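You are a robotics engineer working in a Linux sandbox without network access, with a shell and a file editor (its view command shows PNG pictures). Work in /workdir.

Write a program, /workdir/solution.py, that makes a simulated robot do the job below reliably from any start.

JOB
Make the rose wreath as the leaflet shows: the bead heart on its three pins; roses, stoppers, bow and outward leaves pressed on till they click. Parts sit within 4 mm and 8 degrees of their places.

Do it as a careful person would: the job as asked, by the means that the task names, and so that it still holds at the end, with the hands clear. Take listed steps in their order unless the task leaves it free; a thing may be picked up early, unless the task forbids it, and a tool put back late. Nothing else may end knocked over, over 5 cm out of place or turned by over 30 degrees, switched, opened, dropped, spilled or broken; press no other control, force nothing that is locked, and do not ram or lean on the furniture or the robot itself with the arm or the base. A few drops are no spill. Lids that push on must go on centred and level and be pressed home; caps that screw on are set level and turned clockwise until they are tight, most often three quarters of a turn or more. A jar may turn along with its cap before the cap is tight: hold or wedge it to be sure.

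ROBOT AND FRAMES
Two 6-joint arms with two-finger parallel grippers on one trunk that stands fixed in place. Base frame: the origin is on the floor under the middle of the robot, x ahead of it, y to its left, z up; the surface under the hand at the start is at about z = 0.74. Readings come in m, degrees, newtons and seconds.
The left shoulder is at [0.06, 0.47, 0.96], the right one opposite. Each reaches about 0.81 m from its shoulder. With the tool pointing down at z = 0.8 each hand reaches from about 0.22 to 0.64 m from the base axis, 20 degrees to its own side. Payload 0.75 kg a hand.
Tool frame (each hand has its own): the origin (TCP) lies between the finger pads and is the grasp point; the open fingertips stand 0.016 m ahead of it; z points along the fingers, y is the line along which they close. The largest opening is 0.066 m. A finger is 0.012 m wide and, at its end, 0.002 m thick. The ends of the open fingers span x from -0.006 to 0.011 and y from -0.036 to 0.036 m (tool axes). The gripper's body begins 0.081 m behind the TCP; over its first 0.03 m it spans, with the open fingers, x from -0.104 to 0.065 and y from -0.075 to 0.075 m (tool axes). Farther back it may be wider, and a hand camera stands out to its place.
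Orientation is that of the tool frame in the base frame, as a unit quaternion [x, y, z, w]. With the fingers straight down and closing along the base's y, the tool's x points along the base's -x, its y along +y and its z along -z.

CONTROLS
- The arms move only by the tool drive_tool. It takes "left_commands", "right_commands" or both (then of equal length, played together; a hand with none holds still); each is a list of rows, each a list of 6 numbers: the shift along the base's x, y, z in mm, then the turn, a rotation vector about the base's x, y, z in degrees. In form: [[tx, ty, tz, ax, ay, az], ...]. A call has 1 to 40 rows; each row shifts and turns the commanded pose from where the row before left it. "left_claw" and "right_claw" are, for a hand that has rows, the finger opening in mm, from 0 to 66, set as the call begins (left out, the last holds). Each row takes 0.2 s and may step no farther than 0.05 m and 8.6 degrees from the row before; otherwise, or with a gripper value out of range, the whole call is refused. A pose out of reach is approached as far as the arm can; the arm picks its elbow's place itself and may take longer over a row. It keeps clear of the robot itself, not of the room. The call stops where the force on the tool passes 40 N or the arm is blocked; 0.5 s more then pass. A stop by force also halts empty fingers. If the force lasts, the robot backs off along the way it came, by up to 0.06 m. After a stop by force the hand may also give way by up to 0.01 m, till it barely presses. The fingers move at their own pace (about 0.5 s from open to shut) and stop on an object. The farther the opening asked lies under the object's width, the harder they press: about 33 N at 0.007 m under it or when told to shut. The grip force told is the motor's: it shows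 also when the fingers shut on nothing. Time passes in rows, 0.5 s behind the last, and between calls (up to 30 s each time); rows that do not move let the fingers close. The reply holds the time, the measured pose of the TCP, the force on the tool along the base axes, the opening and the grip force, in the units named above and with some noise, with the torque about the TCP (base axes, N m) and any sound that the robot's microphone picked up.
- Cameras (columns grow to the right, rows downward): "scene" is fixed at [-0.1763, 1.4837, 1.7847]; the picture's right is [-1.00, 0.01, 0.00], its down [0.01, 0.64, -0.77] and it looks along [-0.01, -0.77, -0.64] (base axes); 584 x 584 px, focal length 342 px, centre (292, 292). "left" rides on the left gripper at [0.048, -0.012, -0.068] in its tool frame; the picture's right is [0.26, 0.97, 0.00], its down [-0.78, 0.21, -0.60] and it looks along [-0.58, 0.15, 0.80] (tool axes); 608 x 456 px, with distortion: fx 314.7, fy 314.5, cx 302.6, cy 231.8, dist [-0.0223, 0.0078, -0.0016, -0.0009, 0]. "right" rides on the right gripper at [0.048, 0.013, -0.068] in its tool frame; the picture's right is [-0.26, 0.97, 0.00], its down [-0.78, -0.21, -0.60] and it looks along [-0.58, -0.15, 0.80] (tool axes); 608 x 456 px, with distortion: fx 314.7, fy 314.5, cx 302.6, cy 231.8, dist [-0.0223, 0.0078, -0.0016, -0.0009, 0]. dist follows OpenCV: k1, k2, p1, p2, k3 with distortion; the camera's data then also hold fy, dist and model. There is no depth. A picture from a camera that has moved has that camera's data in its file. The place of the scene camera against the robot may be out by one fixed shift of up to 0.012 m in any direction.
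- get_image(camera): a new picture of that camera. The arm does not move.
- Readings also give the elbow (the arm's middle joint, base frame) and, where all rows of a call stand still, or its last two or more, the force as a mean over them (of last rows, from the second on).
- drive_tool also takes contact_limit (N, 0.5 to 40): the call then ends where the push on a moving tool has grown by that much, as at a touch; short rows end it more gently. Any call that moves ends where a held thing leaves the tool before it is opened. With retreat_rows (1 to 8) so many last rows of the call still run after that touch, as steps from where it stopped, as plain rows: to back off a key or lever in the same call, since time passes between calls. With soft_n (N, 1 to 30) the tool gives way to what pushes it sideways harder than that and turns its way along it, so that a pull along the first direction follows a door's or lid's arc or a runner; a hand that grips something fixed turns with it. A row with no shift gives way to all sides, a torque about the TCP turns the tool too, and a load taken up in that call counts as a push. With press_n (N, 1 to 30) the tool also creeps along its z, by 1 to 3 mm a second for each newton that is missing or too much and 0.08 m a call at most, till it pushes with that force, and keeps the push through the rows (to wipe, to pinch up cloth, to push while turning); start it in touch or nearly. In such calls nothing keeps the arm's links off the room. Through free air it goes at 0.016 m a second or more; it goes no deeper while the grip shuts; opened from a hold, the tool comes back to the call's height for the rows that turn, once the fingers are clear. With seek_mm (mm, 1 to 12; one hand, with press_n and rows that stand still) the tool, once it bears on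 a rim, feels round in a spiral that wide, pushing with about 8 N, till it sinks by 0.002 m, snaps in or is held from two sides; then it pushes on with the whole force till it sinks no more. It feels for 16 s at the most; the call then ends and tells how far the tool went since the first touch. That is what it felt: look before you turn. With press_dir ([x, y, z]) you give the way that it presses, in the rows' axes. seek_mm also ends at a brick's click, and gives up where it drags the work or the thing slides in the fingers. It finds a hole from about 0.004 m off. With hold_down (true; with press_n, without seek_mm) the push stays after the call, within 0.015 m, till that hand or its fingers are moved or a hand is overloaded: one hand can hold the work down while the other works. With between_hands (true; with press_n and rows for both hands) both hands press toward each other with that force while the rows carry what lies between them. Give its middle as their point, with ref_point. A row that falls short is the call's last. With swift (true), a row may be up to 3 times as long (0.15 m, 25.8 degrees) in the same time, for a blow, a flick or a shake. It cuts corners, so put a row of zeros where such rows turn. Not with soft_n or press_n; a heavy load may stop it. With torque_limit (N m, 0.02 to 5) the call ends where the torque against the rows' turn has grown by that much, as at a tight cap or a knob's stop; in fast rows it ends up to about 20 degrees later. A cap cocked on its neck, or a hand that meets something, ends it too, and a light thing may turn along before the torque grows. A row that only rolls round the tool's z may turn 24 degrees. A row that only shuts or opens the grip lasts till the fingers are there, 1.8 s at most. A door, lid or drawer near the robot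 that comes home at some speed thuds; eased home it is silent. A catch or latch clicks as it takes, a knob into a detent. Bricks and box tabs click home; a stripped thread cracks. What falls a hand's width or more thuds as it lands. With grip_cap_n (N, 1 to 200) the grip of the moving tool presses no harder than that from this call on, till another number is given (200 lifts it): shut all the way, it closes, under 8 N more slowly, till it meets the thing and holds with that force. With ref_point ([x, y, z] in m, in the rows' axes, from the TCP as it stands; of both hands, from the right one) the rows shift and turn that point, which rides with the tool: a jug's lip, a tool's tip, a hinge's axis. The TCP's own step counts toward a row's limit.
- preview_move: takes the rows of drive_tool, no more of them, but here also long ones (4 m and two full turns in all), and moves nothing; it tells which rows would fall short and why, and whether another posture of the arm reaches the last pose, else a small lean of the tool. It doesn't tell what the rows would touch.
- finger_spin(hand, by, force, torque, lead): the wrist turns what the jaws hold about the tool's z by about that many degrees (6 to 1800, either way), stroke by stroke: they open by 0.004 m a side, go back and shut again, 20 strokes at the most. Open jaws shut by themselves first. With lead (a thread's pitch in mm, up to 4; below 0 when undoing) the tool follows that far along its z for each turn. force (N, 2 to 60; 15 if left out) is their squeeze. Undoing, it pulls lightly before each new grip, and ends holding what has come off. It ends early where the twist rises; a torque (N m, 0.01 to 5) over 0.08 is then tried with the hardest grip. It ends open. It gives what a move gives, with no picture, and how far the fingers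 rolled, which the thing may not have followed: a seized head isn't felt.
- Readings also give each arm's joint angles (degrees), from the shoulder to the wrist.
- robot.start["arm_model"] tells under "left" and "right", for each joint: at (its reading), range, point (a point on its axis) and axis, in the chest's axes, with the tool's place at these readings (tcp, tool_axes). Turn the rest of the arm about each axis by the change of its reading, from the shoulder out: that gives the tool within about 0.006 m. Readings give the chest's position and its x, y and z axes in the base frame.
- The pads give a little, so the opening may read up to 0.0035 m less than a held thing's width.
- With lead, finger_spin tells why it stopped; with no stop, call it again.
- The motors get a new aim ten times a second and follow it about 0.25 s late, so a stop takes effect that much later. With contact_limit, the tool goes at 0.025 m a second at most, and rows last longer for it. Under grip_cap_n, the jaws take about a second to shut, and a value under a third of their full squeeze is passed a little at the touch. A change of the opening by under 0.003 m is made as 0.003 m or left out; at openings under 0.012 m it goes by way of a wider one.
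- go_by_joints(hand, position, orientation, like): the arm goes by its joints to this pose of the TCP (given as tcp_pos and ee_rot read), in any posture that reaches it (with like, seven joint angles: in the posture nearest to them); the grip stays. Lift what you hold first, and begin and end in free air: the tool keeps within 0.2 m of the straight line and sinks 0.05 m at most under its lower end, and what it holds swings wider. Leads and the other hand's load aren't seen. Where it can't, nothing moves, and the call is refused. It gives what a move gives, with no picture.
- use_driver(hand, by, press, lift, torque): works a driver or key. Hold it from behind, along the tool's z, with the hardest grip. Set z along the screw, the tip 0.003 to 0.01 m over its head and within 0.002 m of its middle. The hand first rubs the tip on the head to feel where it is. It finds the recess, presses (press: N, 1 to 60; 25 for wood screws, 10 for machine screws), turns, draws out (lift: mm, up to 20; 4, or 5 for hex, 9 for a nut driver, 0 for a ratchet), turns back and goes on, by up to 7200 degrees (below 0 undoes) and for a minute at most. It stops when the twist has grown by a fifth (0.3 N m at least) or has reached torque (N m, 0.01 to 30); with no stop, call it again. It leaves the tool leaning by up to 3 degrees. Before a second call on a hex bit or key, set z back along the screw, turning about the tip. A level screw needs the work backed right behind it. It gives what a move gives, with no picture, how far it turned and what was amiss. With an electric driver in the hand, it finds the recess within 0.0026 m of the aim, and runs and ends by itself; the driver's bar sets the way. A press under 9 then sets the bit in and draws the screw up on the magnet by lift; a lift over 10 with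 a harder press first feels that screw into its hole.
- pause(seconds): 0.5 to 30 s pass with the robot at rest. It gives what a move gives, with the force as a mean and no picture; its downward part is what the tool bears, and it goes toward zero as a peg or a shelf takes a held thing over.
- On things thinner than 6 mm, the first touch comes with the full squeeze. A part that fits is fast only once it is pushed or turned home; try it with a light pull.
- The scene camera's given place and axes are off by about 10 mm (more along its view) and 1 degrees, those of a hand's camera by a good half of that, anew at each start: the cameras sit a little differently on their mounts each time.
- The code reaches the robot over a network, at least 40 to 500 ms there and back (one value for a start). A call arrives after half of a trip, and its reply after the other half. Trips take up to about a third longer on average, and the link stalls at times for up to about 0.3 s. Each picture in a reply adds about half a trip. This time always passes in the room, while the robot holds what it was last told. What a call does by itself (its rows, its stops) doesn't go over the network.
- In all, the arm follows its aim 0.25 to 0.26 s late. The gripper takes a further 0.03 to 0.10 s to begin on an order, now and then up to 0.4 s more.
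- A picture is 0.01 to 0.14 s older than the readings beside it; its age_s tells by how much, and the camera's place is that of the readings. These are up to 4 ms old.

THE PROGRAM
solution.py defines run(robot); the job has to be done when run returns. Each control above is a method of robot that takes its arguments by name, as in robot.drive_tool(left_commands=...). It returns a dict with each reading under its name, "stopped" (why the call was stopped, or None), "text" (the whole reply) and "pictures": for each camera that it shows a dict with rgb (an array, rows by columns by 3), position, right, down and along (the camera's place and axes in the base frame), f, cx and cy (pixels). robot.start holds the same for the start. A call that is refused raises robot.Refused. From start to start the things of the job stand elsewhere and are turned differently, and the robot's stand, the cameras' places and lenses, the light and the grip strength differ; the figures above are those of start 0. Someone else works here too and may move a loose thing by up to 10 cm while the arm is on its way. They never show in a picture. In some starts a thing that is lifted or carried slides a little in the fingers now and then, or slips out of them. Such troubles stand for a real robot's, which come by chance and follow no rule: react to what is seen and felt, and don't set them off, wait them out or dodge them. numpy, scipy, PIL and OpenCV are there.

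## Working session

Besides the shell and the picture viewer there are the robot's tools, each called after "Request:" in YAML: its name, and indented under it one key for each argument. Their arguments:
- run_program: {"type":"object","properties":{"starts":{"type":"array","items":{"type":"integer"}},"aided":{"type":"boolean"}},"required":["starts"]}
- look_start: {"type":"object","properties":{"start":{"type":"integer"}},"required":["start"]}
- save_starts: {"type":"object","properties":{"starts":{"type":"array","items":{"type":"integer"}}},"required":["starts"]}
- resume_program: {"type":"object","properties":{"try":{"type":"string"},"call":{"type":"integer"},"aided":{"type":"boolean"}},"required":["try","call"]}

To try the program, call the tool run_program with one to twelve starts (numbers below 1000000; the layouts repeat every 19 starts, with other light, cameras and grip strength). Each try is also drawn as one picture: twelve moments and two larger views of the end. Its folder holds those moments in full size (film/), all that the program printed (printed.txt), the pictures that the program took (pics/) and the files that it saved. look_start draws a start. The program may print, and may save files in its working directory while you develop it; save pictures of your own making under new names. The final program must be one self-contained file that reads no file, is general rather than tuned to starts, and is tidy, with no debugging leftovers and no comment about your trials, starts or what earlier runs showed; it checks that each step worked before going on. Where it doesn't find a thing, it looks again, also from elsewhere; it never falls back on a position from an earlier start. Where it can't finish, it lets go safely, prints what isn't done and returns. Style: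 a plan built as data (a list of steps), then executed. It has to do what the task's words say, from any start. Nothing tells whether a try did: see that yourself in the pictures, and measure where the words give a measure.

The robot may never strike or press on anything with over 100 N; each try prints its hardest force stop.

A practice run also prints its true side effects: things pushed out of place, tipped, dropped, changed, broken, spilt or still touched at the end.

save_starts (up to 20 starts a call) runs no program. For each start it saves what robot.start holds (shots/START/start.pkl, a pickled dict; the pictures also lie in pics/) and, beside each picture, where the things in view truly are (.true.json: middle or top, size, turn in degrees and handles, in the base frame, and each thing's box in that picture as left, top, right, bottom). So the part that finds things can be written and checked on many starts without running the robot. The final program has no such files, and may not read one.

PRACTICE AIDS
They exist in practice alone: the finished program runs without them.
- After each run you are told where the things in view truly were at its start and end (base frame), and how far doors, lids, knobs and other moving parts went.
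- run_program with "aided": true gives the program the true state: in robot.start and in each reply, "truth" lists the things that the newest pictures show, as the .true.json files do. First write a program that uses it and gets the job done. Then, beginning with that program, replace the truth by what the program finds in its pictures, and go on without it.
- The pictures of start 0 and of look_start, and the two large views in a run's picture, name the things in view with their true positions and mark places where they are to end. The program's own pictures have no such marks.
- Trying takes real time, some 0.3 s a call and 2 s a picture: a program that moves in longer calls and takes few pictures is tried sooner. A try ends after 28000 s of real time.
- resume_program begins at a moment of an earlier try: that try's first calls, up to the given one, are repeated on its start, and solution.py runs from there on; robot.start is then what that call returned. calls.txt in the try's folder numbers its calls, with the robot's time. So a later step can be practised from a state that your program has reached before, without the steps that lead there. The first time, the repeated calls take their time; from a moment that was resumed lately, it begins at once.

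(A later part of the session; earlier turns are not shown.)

```bash
cd /workdir && cat src/d_calib.py src/e_shapes.py src/f_find.py
```

```text
# ---------------------------------------------------------------- the form and the calibration on it

def mirrored(*pairs):
    return [(x / 1000, s * y / 1000) for x, y in pairs for s in ((1, -1) if y else (1,))]


# The form's own frame: on the bench, x from the heart's tip toward its notch.
RED_PEGS = mirrored((30, 27))
CREAM_PEGS = mirrored((82, 36), (-61, 0))
PINK_PEGS = mirrored((78, 91), (27, 80), (-19, 28))
LEAF_PEGS = mirrored((140.7, 97.9), (39.3, 150.1))
BOW_PEG = (-0.126, 0.0)
PINS = mirrored((123, 0), (-46, 85))
PAD, RIM = 0.024, 0.023
ROSE_PEG_TOP, RIM_PEG_TOP, PIN_TOP = 0.044, 0.038, 0.041
GREEN_PEGS = ([(*p, PAD, ROSE_PEG_TOP) for p in RED_PEGS + CREAM_PEGS + PINK_PEGS]
              + [(*p, RIM, RIM_PEG_TOP) for p in LEAF_PEGS + [BOW_PEG]])
PEG_MIDDLES = np.array([(x, y, (foot + top) / 2 - 0.0006) for x, y, foot, top in GREEN_PEGS])
PEG_SHAPES = np.array([np.vstack([circle(0.0025, foot, 12), circle(0.0025, top - 0.0035, 12), circle(0.001, top, 12)])
                       + (x, y, 0) for x, y, foot, top in GREEN_PEGS])
ERROR_SPREAD = np.r_[[0.006] * 3, [0.008] * 3, 0.02, 0.008, 0.008, 0.05, 0.05, 0.05, [0.004] * 3, 0.003, 0.003, 0.001]


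def green_spots(view):
    """Small dark green spots on a lighter ground, as rows of column, row and area."""
    smooth = blur(view.rgb, 0.8)
    red = smooth[..., 0]
    ground = cv2.morphologyEx(red, cv2.MORPH_CLOSE, disc(23))
    count, labels, boxes, middles = cv2.connectedComponentsWithStats(((red < 0.62 * ground) & (ground > 45)).astype(np.uint8))
    spots = []
    for i in range(1, count):
        x, y, w, h, area = boxes[i]
        if not 12 < area < 1200 or max(w, h) > 75 or not view.inside(np.array([[x, y], [x + w, y + h]]), 1).all():
            continue
        own = labels[y:y + h, x:x + w] == i
        r, g, b = smooth[y:y + h, x:x + w][own].mean(0)
        if g > 0.85 * r and b < 0.9 * g and area > 0.8 * cv2.contourArea(hull(np.argwhere(own))):
            spots.append((*middles[i], area))
    return np.reshape(spots, (-1, 3))


def guess_form(view):
    """The form's pose by the pattern of its pegs, and how many of them agree."""
    spots = green_spots(view)
    found = view.on_plane(spots[:, :2], TABLE + PEG_MIDDLES[0, 2]) @ [1, 1j, 0] if len(spots) else []
    pegs = PEG_MIDDLES @ [1, 1j, 0]
    best, pose = 0, None
    first, second = np.array(list(itertools.permutations(range(11), 2))).T
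    for a, b in itertools.combinations(found, 2):
        if not 0.04 < abs(b - a) < 0.13:
            continue
        turns = (b - a) / (pegs[second] - pegs[first])
        for turn, i in zip(turns, first):
            if abs(abs(turn) - 1) < 0.12:
                placed = a + (pegs - pegs[i]) * turn
                score = np.exp(-(abs(placed[:, None] - found).min(1) / 0.007) ** 2).sum()
                if score > best:
                    origin = a - pegs[i] * turn
                    best, pose = score, level(origin.real, origin.imag, TABLE, np.angle(turn))
    return pose, best


def match_pegs(view, form, slack):
    """Note in the view which pegs it shows and where their middles are. Slack is in pixels. Returns their number."""
    blobs = green_spots(view)
    if len(blobs) < 3:
        return 0
    points, spots = apply(form, PEG_MIDDLES), blobs[:, :2]
    pixels = view.project(points)
    shifts = (spots[:, None] - pixels).reshape(-1, 2)
    shifts = np.vstack([shifts[norm(shifts, axis=1) < slack], [0, 0]])
    gaps = norm(pixels[None, :, None] + shifts[:, None, None] - spots, axis=3).min(2)
    pixels = pixels + shifts[np.exp(-(gaps / min(9, slack)) ** 2).sum(1).argmax()]
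    camera = view.camera
    for limit in (12, 7, 3):
        gaps = norm(pixels[:, None] - spots, axis=2)
        seen = np.flatnonzero(gaps.min(1) < min(limit, slack))
        own = gaps.argmin(1)[seen]
        if len(seen) < 3:
            return 0
        fit = least_squares(lambda v: np.r_[(view.project(points[seen], view.camera @ twist(v)) - spots[own]).ravel(),
                                            v / np.repeat([0.01, 0.05], 3)], np.zeros(6), loss="soft_l1")
        camera = view.camera @ twist(fit.x)
        pixels = view.project(points, camera)
    whole, middles = [], []
    for peg, spot in zip(seen, blobs[own]):
        m = cv2.moments(hull(view.project(apply(form, PEG_SHAPES[peg]), camera)))
        if 0.7 < spot[2] / m["m00"] < 1.45:
            whole.append(peg)
            middles.append(spot[:2] + pixels[peg] - np.array([m["m10"], m["m01"]]) / m["m00"])
    view.pegs, view.peg_pixels = np.array(whole, int), np.reshape(middles, (-1, 2))
    return len(whole)


def adjust(arms, views, form):
    """Fit both arms' errors and the form's pose to the pegs seen in the views. Returns that pose and the misfit."""
    def unpack(x):
        for i, arm in enumerate(arms):
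            arm.set_errors(x[3 + 18 * i:21 + 18 * i] * ERROR_SPREAD)
        for view in views:
            view.refresh()
        return form @ level(x[0] * 0.02, x[1] * 0.02, 0, x[2] * 0.1)

    def misfit(x):
        points = apply(unpack(x), PEG_MIDDLES)
        gaps = [(v.project(points[v.pegs]) - v.peg_pixels) / np.where(v.pegs < 11, 0.7, 1.5)[:, None] for v in views]
        return np.r_[np.concatenate(gaps).ravel(), x[:3] * 0.1, x[3:]]

    start = np.concatenate([np.zeros(3)] + [arm.errors / ERROR_SPREAD for arm in arms])
    fit = least_squares(misfit, start, loss="soft_l1", f_scale=1.5, ftol=1e-4)
    return unpack(fit.x), 0.7 * np.median(abs(fit.fun[:-len(start)]))
# ---------------------------------------------------------------- shapes
# A shape is a list of convex pieces, each given by its corners. A part's frame lies at the mouth of its socket.

def corners(text):
    """Lists of points from millimetres: points are parted by commas, lists by semicolons."""
    return [np.array([point.split() for point in piece.split(",")], float) / 1000 for piece in text.split(";")]


def lathe(*rings):
    return np.vstack([circle(radius / 1000, z / 1000, 16) for radius, z in rings])


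def both_sides(*pieces):
    return [piece * (1, side, 1) for piece in pieces for side in (1, -1)]


def squashed(pieces, across, ratio):
    """The shape as the fingers flatten it along a direction."""
    return [piece + np.outer(piece @ across, across) * (ratio - 1) for piece in pieces]


PETALS = corners("""
    19.3 18.7 22.1, 12 24.1 22.7, 6.6 28.8 21.9, 2.9 29.7 22.9, -1.4 28.1 25.2, -6.6 22.6 26.3;
    17 -20.1 26.6, 23.1 -16.2 23.7, 25.7 -14 24.2, 27.6 -11.3 26.2, 27.8 -7.2 27.3, 25 -1.4 26.9;
    -2.7 -20.8 29, 5.1 -20.8 35.2, 10.1 -23.7 28, 14 -23 28, 19.2 -18.6 25.9, 18.9 -14 27.7;
    -23.1 -1.3 27, -21.4 -7.5 29.4, -19.2 -12.2 29.3, -21.3 -15.4 20.6, -18.9 -18.5 22.2, -11.8 -20.5 22.4;
    -6.2 24.7 29.9, -12.1 25.7 26.3, -16.5 23.9 24.9, -16.8 16.5 32.4, -20.9 13.5 26.9, -24.2 7.1 28.6;
    -20.1 14.9 27.1, -23.2 9.9 27.5, -24.6 5.2 30.6, -24.6 0.3 22.5, -22.3 -5.6 27.1, -20.9 -11.6 27.1;
    21.3 -10.4 33, 22.1 -9.3 33.1, 26.8 -0.8 29.7, 27.1 2.4 28.9, 25.5 5.2 29.3, 21.7 10.7 27.5;
    20.2 6 29.6, 22.1 9.6 27.8, 18.3 20.2 22.2, 17.2 17.9 27.4, 10.1 20.1 33.9, 6.6 21.7 30.6;
    -18.9 -14.8 27, -14.8 -21.5 29.7, -12.4 -23.5 31.3, -8.6 -24 32.1, -3.4 -22.7 33, 2 -20.3 32.7;
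    -11.4 17.6 35.9, -17.1 18.8 30.2, -23.2 10.1 26.9, -25 3.2 30.6, -19 -1.1 33.4, -17.1 -7.1 31.6;
    -1.6 -17.7 35.8, 3.9 -22.3 31.6, 10.9 -22.9 31, 15.3 -16.8 35.9, 17.9 -12.2 35.6, 16.8 -5.9 36.2;
    12 17.6 37.3, 6.6 20.4 32.6, -0.6 21.6 32.7, -9.6 25.5 28.4, -12.5 19.9 32.6, -12.4 13.1 34.8""")
ROSE = ([np.vstack([petal, petal.mean(0) * (0.3, 0.3, 0) + (0, 0, 0.014)]) for petal in PETALS]
        + [lathe((16.2, 11.8), (21, 22)), lathe((10, 30), (15.6, 38), (8.3, 41))])
STOPPER = [lathe((6.6, 0), (9, 4), (9, 16), (6.6, 20))]
SPRIG = [lathe((8, 0), (8, 16.4), (5.1, 19))] + corners("""
    4.8 2.6 4.5, 8.3 13.6 6.4, 13.7 20.8 9.5, 22.1 25 8, 31 25.3 6, 41.6 22.8 5.6, 47.6 19.2 3, 45.1 13.6 5.6,
    37.9 6.2 8.9, 29.6 1.1 11.5, 21.5 -2.5 6.3, 13.3 -2.8 6;
    4.4 -2.8 4.4, 13.4 3.1 5.9, 21.7 3.9 6, 32.4 3.9 9, 40.2 -3.1 5.8, 45.8 -12.1 5.3, 47.6 -19.3 2.9, 41.3 -21.7 5.8,
    29.3 -21.4 9.5, 21.2 -19.4 8.1, 14.5 -16.1 6.6, 9 -11.1 4.2""")
BOW = [lathe((8.8, 0), (8.8, 17.9), (5.9, 20.7))] + both_sides(*corners("""
    3.6 6 9.9, -3.5 5.8 7.9, 8.1 41.9 10.6, -12.3 40.7 5.3, 10.9 40.1 15.5, -15.8 41.3 14.2, 7.2 22.6 13.3,
    -9.5 24.2 15.4;
    -5 1 4, -3.1 5.7 3.7, -39.9 30.2 3.5, -35.3 18.8 5.8;
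    -5.1 -1.4 5.3, -3 4 4, -36.8 19.4 4.7, -46.3 11.1 2.5"""))
BEAD_LINE, = corners("""
    -103.6 0, -94.9 11.7, -84 22.2, -73.2 32.6, -62.4 42.9, -51.5 53.4, -40.6 63.8, -29.7 74.2, -18.8 84.7, -8 95,
    2.9 105.5, 14.2 115.5, 26.8 123.5, 40.9 128.5, 55.6 130.7, 70.6 129.6, 84.9 125.2, 98.1 118.1, 109.4 108.1,
    118.4 96.2, 124.8 82.7, 127.9 68, 127.9 53.1, 125 38.2, 118.7 24.5, 109.8 12.5, 102.4 0""")
BEAD_MIDDLES = np.array([(x, y, 0.009) for x, y in np.vstack([BEAD_LINE, BEAD_LINE[-2:0:-1] * (1, -1)])])
BEAD = lathe(*[(7.2 * np.cos(a), 7.2 * np.sin(a)) for a in rad([-72, -36, 0, 36, 72])])
BEADS = [BEAD + middle for middle in BEAD_MIDDLES]
FORM_LINE, = corners("""
    -141 0, -136.1 7.2, -88.9 51.9, -43.5 96, 5.5 142.9, 15 151.4, 34.1 162.2, 59.8 168.4, 89.7 166.1, 117.9 154,
    138.9 134.8, 152.1 112.9, 159.1 85.8, 157.3 56.8, 150.4 40.1, 138.3 11, 133.7 0""")
FORM = both_sides(np.array([(x, y, z) for z in (0.0062, 0.0206) for x, y in FORM_LINE]))

# How a thing looks: its shape, the ranges of its tints, the mix of red, green and blue in which it stands out,
# the height of its widest level, and in how many turns it is looked for.
Look = namedtuple("Look", "pieces warm green mix plane turns")
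LOOKS = {
    "red rose": Look(ROSE, (1.0, 9), (-9, -0.55), (1, -1, 0), 0.028, 1),
    "cream rose": Look(ROSE, (0.3, 0.95), (-0.03, 0.19), (1, 0, -1), 0.028, 1),
    "pink rose": Look(ROSE, (0.26, 1.05), (-0.3, -0.035), (1, -0.3, -0.7), 0.028, 1),
    "stopper": Look(STOPPER, (0.9, 9), (-9, -0.5), (1, -1, 0), 0.011, 1),
    "leaf sprig": Look(SPRIG, (0.38, 9), (0.2, 9), (-0.4, 1, -0.6), 0.008, 24),
    "bow": Look(BOW, (0.45, 0.9), (-0.52, -0.27), (1, -1, 0), 0.007, 36),
    "bead heart": Look(BEADS, (0.2, 0.6), (-0.06, 0.09), (1, 0, -0.6), 0.009, 120),
    "form": Look(FORM, (0.28, 9), (-9, 9), (1, 0, -1), 0.018, 72),
}


# ---------------------------------------------------------------- finding things

CELL = 0.002
Fit = namedtuple("Fit", "pose quality seen")
ON_BENCH = np.array([0.01, 0.01, 1e-5, 1e-4, 1e-4, 0.3])


class Area:
    """A rectangle of the bench, as a grid of cells: rows along x, columns along y."""

    def __init__(self, low, high):
        self.low = np.array(low[:2], float)
        self.points = np.stack(np.meshgrid(*[np.arange(a, b, CELL) for a, b in zip(self.low, high)], indexing="ij"), -1)

    @classmethod
    def around(cls, pos, reach):
        return cls(pos[:2] - reach, pos[:2] + reach)

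    def plan(self, views, images, height):
        """The images of the views laid on a level plane: their sum, and how many show each cell."""
        total, count = np.zeros((2, *self.points.shape[:2]), np.float32)
        for view, image in zip(views, images):
            eye = view.camera[:3, 3]
            reach = 1.6 * (eye[2] - TABLE - height)
            (i, k), (j, m) = self.cells([eye - reach, eye + reach])
            if i < k and j < m:
                points = self.points[i:k + 1, j:m + 1]
                pixels = view.project(np.dstack([points, np.full(points.shape[:2], TABLE + height)]))
                seen = view.inside(pixels) & (sample(view.fingers, pixels) == 0) & (norm(points - eye[:2], axis=2) < reach)
                total[i:k + 1, j:m + 1] += sample(image, pixels) * seen
                count[i:k + 1, j:m + 1] += seen
        return total, count

    def cells(self, points):
        index = np.round((np.asarray(points)[..., :2] - self.low) / CELL).astype(int)
        return tuple(np.moveaxis(np.clip(index, 0, np.array(self.points.shape[:2]) - 1), -1, 0))


def footprint(pieces, yaw):
    half = int(max(norm(piece[:, :2], axis=1).max() for piece in pieces) / CELL) + 8
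    mask = np.zeros((2 * half + 1,) * 2, np.uint8)
    for piece in pieces:
        cells = hull((piece @ rot_z(yaw).T)[:, 1::-1] / CELL + half)
        cv2.fillConvexPoly(mask, np.round(cells * 16).astype(np.int32), 1, shift=4)
    return mask


@functools.cache
def stencils(kind):
    """For each turn of a thing, weights that add up its footprint and take off a band around it."""
    look, result = LOOKS[kind], []
    for yaw in np.arange(look.turns) * 2 * np.pi / look.turns:
        inner = footprint(look.pieces, yaw)
        band = cv2.dilate(inner, disc(13)) - cv2.dilate(inner, disc(3))
        result.append((yaw, (inner / inner.sum() - band / band.sum()).astype(np.float32)))
    return result


def best_matches(area, evidence, patterns, least):
    """Poses at which one of the patterns matches the evidence best, with their scores, the best first."""
    if evidence.max() <= 0:
        return []
    score, yaws = np.full(evidence.shape, -1.0, np.float32), np.zeros(evidence.shape)
    for yaw, pattern in patterns:
        match = cv2.filter2D(evidence.astype(np.float32), -1, pattern, borderType=cv2.BORDER_CONSTANT)
        yaws[match > score] = yaw
        score = np.maximum(score, match)
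    peaks = np.argwhere((score > least) & (score == cv2.dilate(score, disc(15))))
    found = [(score[i, j], level(*area.points[i, j], TABLE, yaws[i, j])) for i, j in peaks]
    return sorted(found, key=lambda match: -match[0])


def spot(views, kind, area, least, lift=0.0):
    """Rough poses of upright things of this kind, by colour and footprint."""
    look = LOOKS[kind]
    total, count = area.plan(views, [view.tinted(look.warm, look.green) - 0.5 for view in views], look.plane + lift)
    return [(score, raised(pose, lift)) for score, pose in best_matches(area, total / np.maximum(count, 1), stencils(kind), least)]


class Sight:
    """A shape as one view shows it. It finds the edges of the picture next to the shape's outline."""

    def __init__(self, view, pieces, mix, hidden=0, weight=1.0):
        self.view, self.pieces, self.weight = view, pieces, weight
        self.image = blur(view.rgb @ np.float32(mix), 0.7)
        self.hidden = view.hidden | hidden

    def outline(self, pose):
        """Points of the outline that are in sight, with their pixels and normals."""
        view, points, normals = self.view, [], []
        mask = np.zeros(self.image.shape, np.uint8)
        for piece in self.pieces:
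            pixels = view.project(apply(pose, piece))
            a = cv2.convexHull(pixels.astype(np.float32), returnPoints=False)[:, 0]
            b = np.roll(a, -1)
            cv2.fillConvexPoly(mask, np.round(pixels[a] * 16).astype(np.int32), 1, shift=4)
            edges = pixels[b] - pixels[a]
            lengths = norm(edges, axis=1)
            ends = np.cumsum(lengths)
            along = np.arange(1.5, ends[-1], max(3, ends[-1] / 400))
            i = np.searchsorted(ends, along)
            share = ((ends[i] - along) / lengths[i])[:, None]
            points.append(piece[a[i]] * share + piece[b[i]] * (1 - share))
            normals.append(edges[i, ::-1] * (1, -1) / lengths[i, None])
        points, normals = apply(pose, np.vstack(points)), np.vstack(normals)
        pixels = view.project(points)
        seen = view.inside(pixels, 6) & (sample(mask, pixels + 2.2 * normals) == 0)
        seen &= sample(self.hidden, pixels + 3 * normals) + sample(self.hidden, pixels - 3 * normals) == 0
        return points[seen], pixels[seen], normals[seen]

    def gaps(self, pixels, normals, reach):
        """How far outward the picture's edge lies from each pixel, and whether there is one within reach."""
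        steps = np.arange(-reach - 2, reach + 2.1, 0.5)
        profile = sample(self.image, pixels[:, None] + steps[:, None] * normals[:, None])
        fall, steps = profile[:, :-4] - profile[:, 4:], steps[2:-2]
        best = (fall * np.exp(-0.5 * (steps / reach) ** 2)).argmax(1)
        top = fall[np.arange(len(fall)), best]
        weights = np.clip(fall - 0.5 * top[:, None], 0, None) * (abs(steps - steps[best, None]) <= 2.5)
        return weights @ steps / (weights.sum(1) + 1e-9), (top > 3.5) & (abs(steps[best]) < reach)


def fit(sights, pose, spread=ON_BENCH, reaches=(12, 8, 5, 3, 3), pivot=None):
    """Move a pose till the outlines lie on the pictures' edges.

    Spread tells how far it is likely to be off along and about the axes of the pivot (its own frame if none)."""
    pivot = pose if pivot is None else pivot
    rest, x = inv(pivot) @ pose, np.zeros(6)
    for reach in reaches:
        rows, misses, hits = [np.eye(6)], [-x], []
        for sight in sights:
            points, pixels, normals = sight.outline(pose)
            gaps, found = sight.gaps(pixels, normals, reach)
            slopes = np.stack([((sight.view.project(points + d * 1e-5) - pixels) * normals).sum(1) * 1e5
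                               for d in pivot[:3, :3].T], 1)
            levers = (points - pivot[:3, 3]) @ pivot[:3, :3] - x[:3] * spread[:3]
            weights = found * sight.weight / 2 / np.hypot(1, gaps / (0.25 * reach + 0.3))
            rows.append(np.c_[slopes, np.cross(levers, slopes)] * spread * weights[:, None])
            misses.append(gaps * weights)
            hits.append(found * np.exp(-0.5 * (gaps / 1.6) ** 2))
        x = x + np.linalg.lstsq(np.vstack(rows), np.concatenate(misses), rcond=None)[0]
        pose = pivot @ twist(x * spread) @ rest
    hits = np.concatenate(hits)
    return Fit(pose, hits.sum() / (len(hits) + 2), len(hits))


def fit_turned(sights, pose, spread=ON_BENCH):
    """Like fit, for a shape whose turn about its axis is unknown."""
    pose = fit(sights, pose, spread * (1, 1, 1, 1, 1, 1e-3), (16, 12, 12)).pose
    tries = [fit(sights, pose @ level(0, 0, 0, yaw), spread, (8, 4)) for yaw in rad(np.arange(0, 360, 18))]
    tries.sort(key=lambda result: -result.quality)
    return max((fit(sights, result.pose, spread, (6, 4, 3)) for result in tries[:3]), key=lambda result: result.quality)


def texture(view):
    grey = np.log(blur(view.rgb.sum(2), 1.0) + 20)
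    detail = grey - blur(grey, 5)
    return np.clip(128 + 50 * detail / np.sqrt(blur(detail ** 2, 7) + 0.02 ** 2), 0, 255).astype(np.uint8)


def follow_texture(before, pieces, grip, now, spread, pivot):
    """Where a held part is in the tool's frame now, by how its markings have moved since the view before."""
    mask = cv2.erode(before.cover(pieces, before.tool @ grip) & (1 - before.fingers), disc(15))
    images = texture(before), texture(now)
    old = cv2.goodFeaturesToTrack(images[0], 90, 0.02, 7, mask=mask, blockSize=7)
    if old is None or len(old) < 12:
        return Fit(grip, 0.0, 0)
    new, found, _ = cv2.calcOpticalFlowPyrLK(*images, old, None, winSize=(19, 19), maxLevel=2)
    to_part = inv(before.tool @ grip)
    eye, rays = apply(to_part, before.camera[:3, 3]), before.rays(old[:, 0]) @ to_part[:3, :3].T
    faces = ConvexHull(np.vstack(pieces)).equations
    slopes = rays @ faces[:, :3].T
    depths = np.where(slopes < 0, -(faces[:, :3] @ eye + faces[:, 3]) / np.minimum(slopes, -1e-9), 0).max(1) + 0.002
    points = apply(inv(pivot) @ grip, eye + rays * depths[:, None])

    def misses(x):
        return (now.project(apply(now.tool @ pivot @ twist(x * spread), points)) - new[:, 0]) * found

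    x = np.zeros(6)
    for scale in (6.0, 1.0):
        x = least_squares(lambda x: np.r_[misses(x).ravel() / 1.5, x], x, loss="cauchy", f_scale=scale).x
    return Fit(pivot @ twist(x * spread) @ inv(pivot) @ grip, np.mean((norm(misses(x), axis=1) < 1.5) & (found[:, 0] > 0)), len(old))
```

```bash
cd /workdir && cat src/g_room.py src/h_bench.py
```

```text
# ---------------------------------------------------------------- room for the hand, and ways to hold a part

BENCH = Area((0.1, -0.62), (0.86, 0.8))
PINCH = np.array([0.0025, 0, 0.010])
HOVER = 0.055
LEANS = (-25, -10, 0, 8, 16, 22, 27, 32, 37, 42, 48)
DECK_EDGE, DECK_TOP = 0.18, 0.84
LEAFLET_WIDTH, LEAFLET_HEIGHT, LEAFLET_LEAN = 0.42, 0.27, rad(30)
FORM_POSTS = [(x, y, radius, 0.018) for radius, places in [
    (0.091, mirrored((70, 77))), (0.075, mirrored((15, 45))), (0.07, mirrored((-40, 0))), (0.039, mirrored((-88, 0))),
    (0.017, mirrored((-122, 0)))] for x, y in places]

# How a part is handled: its bulk as upright posts (x, y, radius, top), the width and height of the place where it
# is pinched, the opening to come down with, and the hand's best heading against the part (none if it is round).
Grasp = namedtuple("Grasp", "posts width height opening heading")
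ROSE_GRASP = Grasp([(0, 0, 0.0225, 0.04)], 0.045, 0.026, 0.06, None)
GRASPS = {
    "red rose": ROSE_GRASP, "cream rose": ROSE_GRASP, "pink rose": ROSE_GRASP,
    "stopper": Grasp([(0, 0, 0.009, 0.02)], 0.018, 0.014, 0.033, None),
    "leaf sprig": Grasp([(0, 0, 0.008, 0.019)] + [(x, y, 0.013, 0.011) for x, y in mirrored((20, 10), (35, 12))],
                        0.016, 0.012, 0.034, 0),
    "bow": Grasp([(0, 0, 0.009, 0.02)] + [(x, y, 0.013, 0.012) for x, y in mirrored((0, 18), (0, 32), (-28, 13))],
                 0.018, 0.013, 0.034, 90),
    "bead heart": Grasp([(x, y, *size) for x, y, _ in BEAD_MIDDLES for size in ((0.0072, 0.011), (0.005, 0.015))]
                        + [(x, y, 0.0077, 0.003) for x, y in PINS], 0.015, 0.0098, 0.03, None),
}


def box(xs, ys, zs):
    return np.array(list(itertools.product(xs, ys, zs))) / 1000


@functools.cache
def hand_points(side, opening):
    """Points on the outside of a hand, in the tool's frame."""
    tip, root = FINGER[:4], FINGER[4:8]
    levels = [tip + (root - tip) * share for share in (0, 0.08, 0.18, 0.27, 0.36, 0.46, 0.58, 0.75, 1)]
    finger = np.vstack(levels + [(level[1] + level[3]) / 2 for level in levels]) + (0, opening / 2, 0)
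    lens = 13 if side == "right" else -13
    return np.vstack([finger, finger * (1, -1, 1), box((-28, 0, 28), (-75, -50, -25, 0, 25, 50, 75), (-81,)),
                      box((-30, 30), (-75, 0, 75), (-125,)), box((35, 65), (lens - 18, lens, lens + 18), (-68, -100)),
                      box((-104, -80, -55), (-30, 0, 30), (-95, -150))])


def hand_shape(side, opening):
    """A hand as convex pieces: its two fingers, and all that lies behind them."""
    points = hand_points(side, opening)
    fingers = [(FINGER + (0, opening / 2, 0)) * (1, way, 1) for way in (1, -1)]
    return fingers + [np.vstack([points[points[:, 2] < -0.06], box((-30, 30), (-45, 45), (-55, -230))])]


def posts_at(posts, pose):
    return [(*apply(pose, (x, y, 0))[:2], radius, pose[2, 3] - TABLE + top) for x, y, radius, top in posts]


class Obstacles:
    """Upright posts and the leaning leaflet. For each level it holds the distance to the nearest post."""

    STEP, LEVELS, FAR = 0.002, 36, 0.03

    def __init__(self, posts, leaflet):
        self.leaflet = leaflet
        self.field = np.full((self.LEVELS, *BENCH.points.shape[:2]), self.FAR, np.float32)
        for x, y, radius, top in posts:
            (i, k), (j, m) = BENCH.cells(np.array([x, y]) + np.array([[-1], [1]]) * (radius + self.FAR))
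            gap = norm(BENCH.points[i:k, j:m] - (x, y), axis=2) - radius
            own = self.field[:min(int(top / self.STEP) + 1, self.LEVELS - 1), i:k, j:m]
            np.minimum(own, gap, out=own)

    def clearance(self, poses, points):
        """For each pose, the least distance of these points of it from any obstacle."""
        x, y, z = np.moveaxis(poses[..., :3, :3] @ points.T + poses[..., :3, 3:], -2, 0)
        levels = np.clip(np.floor((z - TABLE) / self.STEP), 0, self.LEVELS - 1)
        gaps = map_coordinates(self.field, [levels, (x - BENCH.low[0]) / CELL, (y - BENCH.low[1]) / CELL], order=1, mode="nearest")
        gaps = np.minimum(gaps, 3 * (z - TABLE))
        if self.leaflet is not None:
            x, y, z = np.moveaxis(apply(inv(self.leaflet), np.stack([x, y, z], -1)), -1, 0)
            ahead = z * np.sin(LEAFLET_LEAN) - x * np.cos(LEAFLET_LEAN)
            gaps = np.minimum(gaps, np.max([ahead, abs(y) - LEAFLET_WIDTH / 2, z - LEAFLET_HEIGHT], 0) - 0.006)
        return gaps.min(-1)


def deck_clearance(told_poses, points):
    """The room to the front of the robot's own deck, from which the arms keep off."""
    x, _, z = np.moveaxis(told_poses[..., :3, :3] @ points.T + told_poses[..., :3, 3:], -2, 0)
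    return np.maximum(x - DECK_EDGE, z - DECK_TOP).min(-1)


def pinching(point, heading, lean, roll=0.0):
    return tool_pose(point, heading, lean, roll) @ frame(pos=-PINCH)


@functools.cache
def holds(kind):
    """The tool's poses in the part's frame by which it may be held, and what speaks against each."""
    grasp, ways = GRASPS[kind], []
    if kind == "bead heart":
        for before, (x, y, _), after in zip(np.roll(BEAD_MIDDLES, 1, 0), BEAD_MIDDLES, np.roll(BEAD_MIDDLES, -1, 0)):
            along = (after - before) / norm(after - before)
            lever = abs((BEAD_MIDDLES.mean(0) - (x, y, 0)) @ along)
            if lever < 0.045 and norm(after - before) > 0.028:
                ways += [(pinching((x, y, grasp.height), np.arctan2(way * along[1], way * along[0]), rad(lean), rad(roll)),
                          (lever / 0.03) ** 2 + (lean / 15) ** 2 + (roll / 10) ** 2)
                         for way in (1, -1) for lean in (-10, 0, 10) for roll in (-14, -7, 0, 7, 14)]
    else:
        for heading in [0] if is_round(kind) else range(0, 360, 15):
            askew = 0 if is_round(kind) else abs((heading - grasp.heading + 90) % 180 - 90)
            ways += [(pinching((0, 0, grasp.height + 0.0025 * (askew > 20)), rad(heading), rad(lean)),
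                      ((lean - 4) / 18) ** 2 + min(askew / 15, 2.5) ** 2) for lean in LEANS]
    return np.array([pose for pose, _ in ways]), np.array([cost for _, cost in ways])


def is_round(kind):
    return GRASPS[kind].heading is None and kind != "bead heart"


def turns(count):
    return np.array([level(0, 0, 0, yaw) for yaw in np.arange(count) * 2 * np.pi / count])


def effort(arm, tools, opening, obstacles):
    """What speaks against working at each of these tool poses: joints near their ends, a twisted forearm, little room."""
    margin = np.minimum(arm.margin(tools), arm.margin(frame(pos=(0, 0, HOVER)) @ tools))
    joints, points = arm.joints_for(tools), hand_points(arm.side, opening)
    cost = (joints[..., 3] / rad(22)) ** 2 + 3 * np.clip(1 - margin / rad(18), 0, 1) ** 2
    cost += 10 * np.clip(1 - margin / rad(4), 0, 1) ** 2
    cost[(margin < 0) | (cost > 16)] = np.inf
    able = np.isfinite(cost)
    for some in np.array_split(np.argwhere(able), able.sum() // 2000 + 1):
        some = tuple(some.T)
        for gaps, least in ((obstacles.clearance(tools[some], points), -0.007),
                            (deck_clearance(arm.forward(joints[some]), points), 0.0)):
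            cost[some] += np.where(gaps > least, (np.clip(0.008 - gaps, 0, 1) / 0.0033) ** 2, np.inf)
    return cost


# ---------------------------------------------------------------- what stands on the bench

STOCK = {"red rose": 2, "cream rose": 3, "pink rose": 6, "bead heart": 1, "leaf sprig": 4, "bow": 1, "stopper": 3}
CALIBRATION_VIEWS = [(0, 0, 0.26, 0), (50, -5, 0.24, 0), (90, 0, 0.28, 0), (25, 22, 0.2, 0.05), (0, 35, 0.2, 0),
                     (-25, 22, 0.2, -0.05), (-90, 0, 0.28, 0), (-50, -5, 0.24, 0), (0, -20, 0.22, 0), (20, 5, 0.18, -0.05)]
SURVEY_VIEWS = {"right": [(0.45, -0.13, 5), (0.45, -0.36, 5), (0.23, -0.36, 0), (0.23, -0.12, 0)],
                "left": [(0.46, 0.2, 5), (0.48, 0.5, 5), (0.23, 0.5, 0), (0.23, 0.22, 0)]}
SAFE_HEIGHT = TABLE + 0.105


class Part:
    def __init__(self, kind, pose):
        self.kind, self.pose, self.look, self.grasp = kind, pose, LOOKS[kind], GRASPS[kind]
        self.slot = None

    @property
    def middle(self):
        return apply(self.pose, np.mean(self.grasp.posts, 0)[:3] * (1, 1, 0))


class Bench:
    """The two arms and what their cameras have found."""

    def __init__(self, robot):
        self.robot = robot
        self.arms = [Arm(robot, side) for side in HANDS]
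        self.form = self.form_home = self.leaflet = self.bare = None
        self.parts, self.clutter = [], []
        self.busy, self.doubts, self.surveys = set(self.arms), [], 0

    # -- moving about

    def obstacles(self, without=None):
        posts = list(self.clutter)
        if self.form is not None:
            posts += posts_at(FORM_POSTS + [(x, y, 0.0025, top) for x, y, _, top in GREEN_PEGS]
                              + [(x, y, 0.002, PIN_TOP) for x, y in PINS], self.form)
        for part in self.parts:
            if part is not without:
                posts += posts_at(part.grasp.posts, part.pose if part.slot is None else self.form @ part.slot)
        return Obstacles(posts, self.leaflet)

    def travel(self, arm, pose, hang=0.02, **options):
        """Take the tool up, across and down to a pose. Hang is how far a load reaches below the tool."""
        for other in self.busy - {arm}:
            self.park(other)
        self.busy.add(arm)
        here, lowest = arm.pose, SAFE_HEIGHT + hang - 0.02
        first, last = (raised(m, max(0, lowest - m[2, 3])) for m in (here, pose))
        if norm(pose[:2, 3] - here[:2, 3]) < 0.012 and norm(turn_between(here, pose)) < rad(12):
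            path = arm.line(here, pose, 0.02)
        else:
            path = arm.line(here, first, 0.03) + self.crossing(arm, first, last) + arm.line(last, pose, 0.025)
        if arm.follow(path, **options):
            raise Trouble(f"the {arm.side} arm was stopped on its way")

    def crossing(self, arm, first, last):
        """A swing from one pose to another, drawn in toward the shoulder where the leaflet is in the way."""
        q0, q1 = arm.joints_for(first), arm.joints_for(last)
        n = int(max(norm(last[:3, 3] - first[:3, 3]) / 0.035, abs(q1 - q0).max() / rad(8))) + 1
        obstacles, shares = Obstacles([], self.leaflet), np.arange(1, n + 1) / n
        for inward in (0, 0.04, 0.08, 0.12):
            poses = np.array([arm.pose_at(q0 + (q1 - q0) * t) for t in shares])
            poses[:, 2, 3] = first[2, 3] + (last[2, 3] - first[2, 3]) * shares
            outward = poses[:, :2, 3] - arm.shoulder[:2]
            poses[:, :2, 3] -= outward / norm(outward, axis=1)[:, None] * (inward * np.sin(np.pi * shares))[:, None]
            if n < 3 or obstacles.clearance(poses[:-1], hand_points(arm.side, 0.066)).min() > 0.008:
                break
        return list(arm.joints_for(poses))

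    def park(self, arm):
        side = np.sign(arm.shoulder[1])
        self.busy = {arm}
        self.travel(arm, tool_pose((0.3, 0.42 * side, 0.98), rad(-12) * side, 0))
        self.busy = set()

    def view_from(self, arm, point, turn=0, lean=0, distance=0.24, aside=0, shoot=True):
        """Take a picture of a point from about this far; turn and lean are in degrees. None if out of reach."""
        pose = tool_pose((0, 0, 0), arm.bearing(point) + rad(turn), rad(lean))
        camera = pose @ arm.mount
        pose[:3, 3] = point + pose[:3, 1] * aside - camera[:3, :3] @ (0, -0.22, 0.975) * distance - camera[:3, 3]
        pose[2, 3] = max(pose[2, 3], SAFE_HEIGHT)
        obstacles = Obstacles([], self.leaflet)
        for back in np.arange(0, 0.25, 0.01):
            there = shifted(pose, rot_z(arm.bearing(point)) @ (-back, 0, 0))
            if arm.margin(there) > 0.1 and obstacles.clearance(there, hand_points(arm.side, 0.066)) > 0.01:
                self.travel(arm, there, rest=3, claw=0.066)
                return arm.look() if shoot else None
        return None

    # -- the form

    def calibrate(self):
        """Look at the form's pegs from many sides, to learn how each arm and its camera truly stand."""
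        guesses = [guess_form(View(arm, self.robot.start["pictures"][arm.side])) for arm in self.arms]
        for arm, (x, y, lean) in [(arm, place) for arm in self.arms for place in SURVEY_VIEWS[arm.side][::-1]]:
            if max(score for _, score in guesses) >= 6:
                break
            self.travel(arm, tool_pose((x, y / 2, 1.03), 0, rad(lean)), rest=3)
            guesses.append(guess_form(arm.look()))
        form, score = max(guesses, key=lambda guess: guess[1])
        say("form guess", score, len(guesses))  #dbg
        if score < 4:
            raise Trouble("the heart form was not found")
        views = []
        for arm in self.arms:
            for number, way in enumerate(CALIBRATION_VIEWS):
                view = self.view_from(arm, apply(form, (0.02, 0, 0.03)), *way)
                if view is not None and match_pegs(view, form, 70) >= 6:
                    views.append(view)
                if views and number in (0, 2, len(CALIBRATION_VIEWS) - 1):
                    form, misfit = adjust(self.arms, views, form)
            say("calib", arm.side, len(views), misfit, arm.errors[:3] * 1e3, np.degrees(arm.errors[3:12]))  #dbg
            if sum(view.arm is arm for view in views) < 4 or misfit > 0.6:
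                raise Trouble(f"the {arm.side} camera could not be calibrated")
        self.form = self.form_home = form
        note("calib", errors=[a.errors for a in self.arms], form=form)  #dbg

    def cover(self, view, without=None):
        """Mask of what the known parts cover in a view."""
        mask = np.zeros_like(view.fingers)
        for part in self.parts:
            if part is not without:
                mask |= view.cover(part.look.pieces, part.pose if part.slot is None else self.form @ part.slot)
        return cv2.dilate(mask, disc(5))

    def locate_form(self, views, slot, without=None):
        """Take up the form's place anew, from its outline and its free pegs, above all the one at this slot."""
        taken = [part.slot[:2, 3] for part in self.parts if part.slot is not None]
        free = [peg for peg, middle in zip(PEG_SHAPES, PEG_MIDDLES) if all(norm(middle[:2] - spot) > 0.005 for spot in taken)]
        own = [peg for peg in free if norm(peg.mean(0)[:2] - slot[:2, 3]) < 0.005]
        outlines, pegs = [], []
        for view in views:
            hidden = self.cover(view, without)
            outlines.append(Sight(view, FORM, LOOKS["form"].mix, hidden, 0.3))
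            pegs += [Sight(view, some, (-1, 0, 0), hidden, weight) for some, weight in ((free, 1), (own, 2)) if some]
        spread = np.array([0.003, 0.003, 1e-5, 1e-4, 1e-4, 0.01])
        for shift in [(0, 0, 0), *circle(0.011, n=6)]:
            rough = fit(outlines, shifted(self.form, shift), spread, (20, 12), self.form @ slot)
            result = fit(outlines + pegs, rough.pose, spread, (8, 5, 3, 3), rough.pose @ slot)
            say("   form", (result.pose @ slot - self.form @ slot)[:2, 3] * 1e3, np.degrees(yaw_of(result.pose)), "q", result.quality, result.seen)  #dbg
            if result.quality > 0.6:
                self.form = result.pose
                return True
        return False

    def find_form(self, views):
        """Find the form again, even if it has been moved far."""
        if not self.locate_form(views, np.eye(4)):
            for _, pose in spot(views, "form", Area.around(self.form[:3, 3], 0.35), 0.3)[:1]:
                self.form = fit([Sight(view, FORM, LOOKS["form"].mix) for view in views], pose, reaches=(16, 12, 8)).pose
                self.locate_form(views, np.eye(4))

    # -- the loose parts

    def survey(self):
        """Look over the whole bench, and list the loose parts and whatever else is in the way."""
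        views, aside = [], (0, 0.04, -0.04)[self.surveys % 3]
        self.surveys += 1
        for arm in self.arms[::-1]:
            for x, y, lean in SURVEY_VIEWS[arm.side]:
                pose = tool_pose((x, y + aside * np.sign(y), 1.03), rad(-12) * np.sign(y), rad(lean))
                self.travel(arm, pose, rest=3, claw=0.066)
                note("survey")  #dbg
                views.append(arm.look())
        self.find_form(views)
        self.parts = [part for part in self.parts if part.slot is not None]
        for kind, count in STOCK.items():
            for part in self.ranked(views, kind):
                if sum(other.kind == kind for other in self.parts) < count and self.is_new(part):
                    self.parts.append(part)
        self.map_clutter(views)
        say("survey", {k: [(p.pose[:2, 3] * 1e3).round().tolist() for p in self.parts if p.kind == k and p.slot is None] for k in STOCK}, self.leaflet[:2, 3], len(self.clutter))  #dbg

    def ranked(self, views, kind):
        """The candidates of a kind. Those off the work mat, or that failed a near look before, come last."""
        own_mat = BENCH.plan(views, [view.tinted((-0.2, 0.14), (-0.08, 0.08)) - 0.5 for view in views], 0)[0] > 0
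        own_mat = cv2.morphologyEx(own_mat.astype(np.uint8), cv2.MORPH_OPEN, disc(15))
        away = cv2.distanceTransform(1 - own_mat, cv2.DIST_L2, 5) * CELL

        def doubt(part):
            failures = sum(other.kind == kind and norm(other.middle - part.middle) < 0.015 for other in self.doubts)
            return failures + (away[BENCH.cells(part.middle)] > 0.07)

        return sorted(self.candidates(views, kind, BENCH, 0.6), key=doubt)

    def is_new(self, part, without=None):
        return all(norm(part.middle - other.middle) > 0.022 + 0.012 * ("rose" in other.kind) for other in self.parts
                   if other is not without and other.slot is None and (other.kind == "bead heart") == (part.kind == "bead heart"))

    def candidates(self, views, kind, area, least):
        """Upright parts of a kind that stand free of the form, the likeliest first."""
        look, found = LOOKS[kind], []
        for group in [views] if kind == "bead heart" else [[view] for view in views]:
            matches = spot(group, kind, area, least * (0.7 if kind == "bead heart" else 1))
            sights = [Sight(view, look.pieces, look.mix) for view in group] if matches else []
            for score, pose in matches:
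                if look.turns > 1:
                    pose, quality, _ = fit(sights, pose, reaches=(12, 6, 4))
                    score *= quality
                if score > 0.6 * least and cv2.pointPolygonTest(hull(np.vstack(FORM)[:, :2] * 0.93), apply(inv(self.form), pose[:3, 3])[:2], False) < 0:
                    found.append((score, Part(kind, pose)))
        return [part for _, part in sorted(found, key=lambda match: -match[0])]

    def map_clutter(self, views):
        """Map the bare mat. The leaflet is told by its long front edge; other unknown things count as obstacles."""
        mats = [view.tinted((-9, 0.14), (-0.08, 0.3)) for view in views]
        total, count = BENCH.plan(views, mats, 0)
        self.bare = cv2.morphologyEx((total > 0.5).astype(np.uint8), cv2.MORPH_OPEN, disc(3))
        strip, patterns = box((0, 24), (-500 * LEAFLET_WIDTH, 500 * LEAFLET_WIDTH), (0,)), []
        for yaw in rad(np.arange(-24, 25, 2)):
            inner = footprint([strip], yaw)
            band = cv2.dilate(inner | footprint([strip - (0.024, 0, 0)], yaw), np.ones((1, 17))) - inner
            patterns.append((yaw, (inner / inner.sum() - band / band.sum()).astype(np.float32)))
        matches = best_matches(BENCH, (0.5 - self.bare) * (count > 0), patterns, 0.5)
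        self.leaflet = next((pose for _, pose in matches if self.form[0, 3] < pose[0, 3] < BENCH.points[-1, 0, 0] - 0.1), None)
        known = [cv2.dilate(self.cover(view) | view.cover(FORM, self.form), disc(13)) for view in views]
        strange = BENCH.plan(views, [(1 - mat) * (1 - mask) for mat, mask in zip(mats, known)], 0)[0]
        ground = cv2.morphologyEx(1 - self.bare, cv2.MORPH_OPEN, np.ones((65, 65)))
        clutter = cv2.erode(((strange > count - 0.5) & (count > 0) & (ground == 0)).astype(np.uint8), disc(5))
        self.clutter = [(x, y, 0.007, 0.05) for x, y in BENCH.points[::4, ::4][clutter[::4, ::4] > 0]]
```

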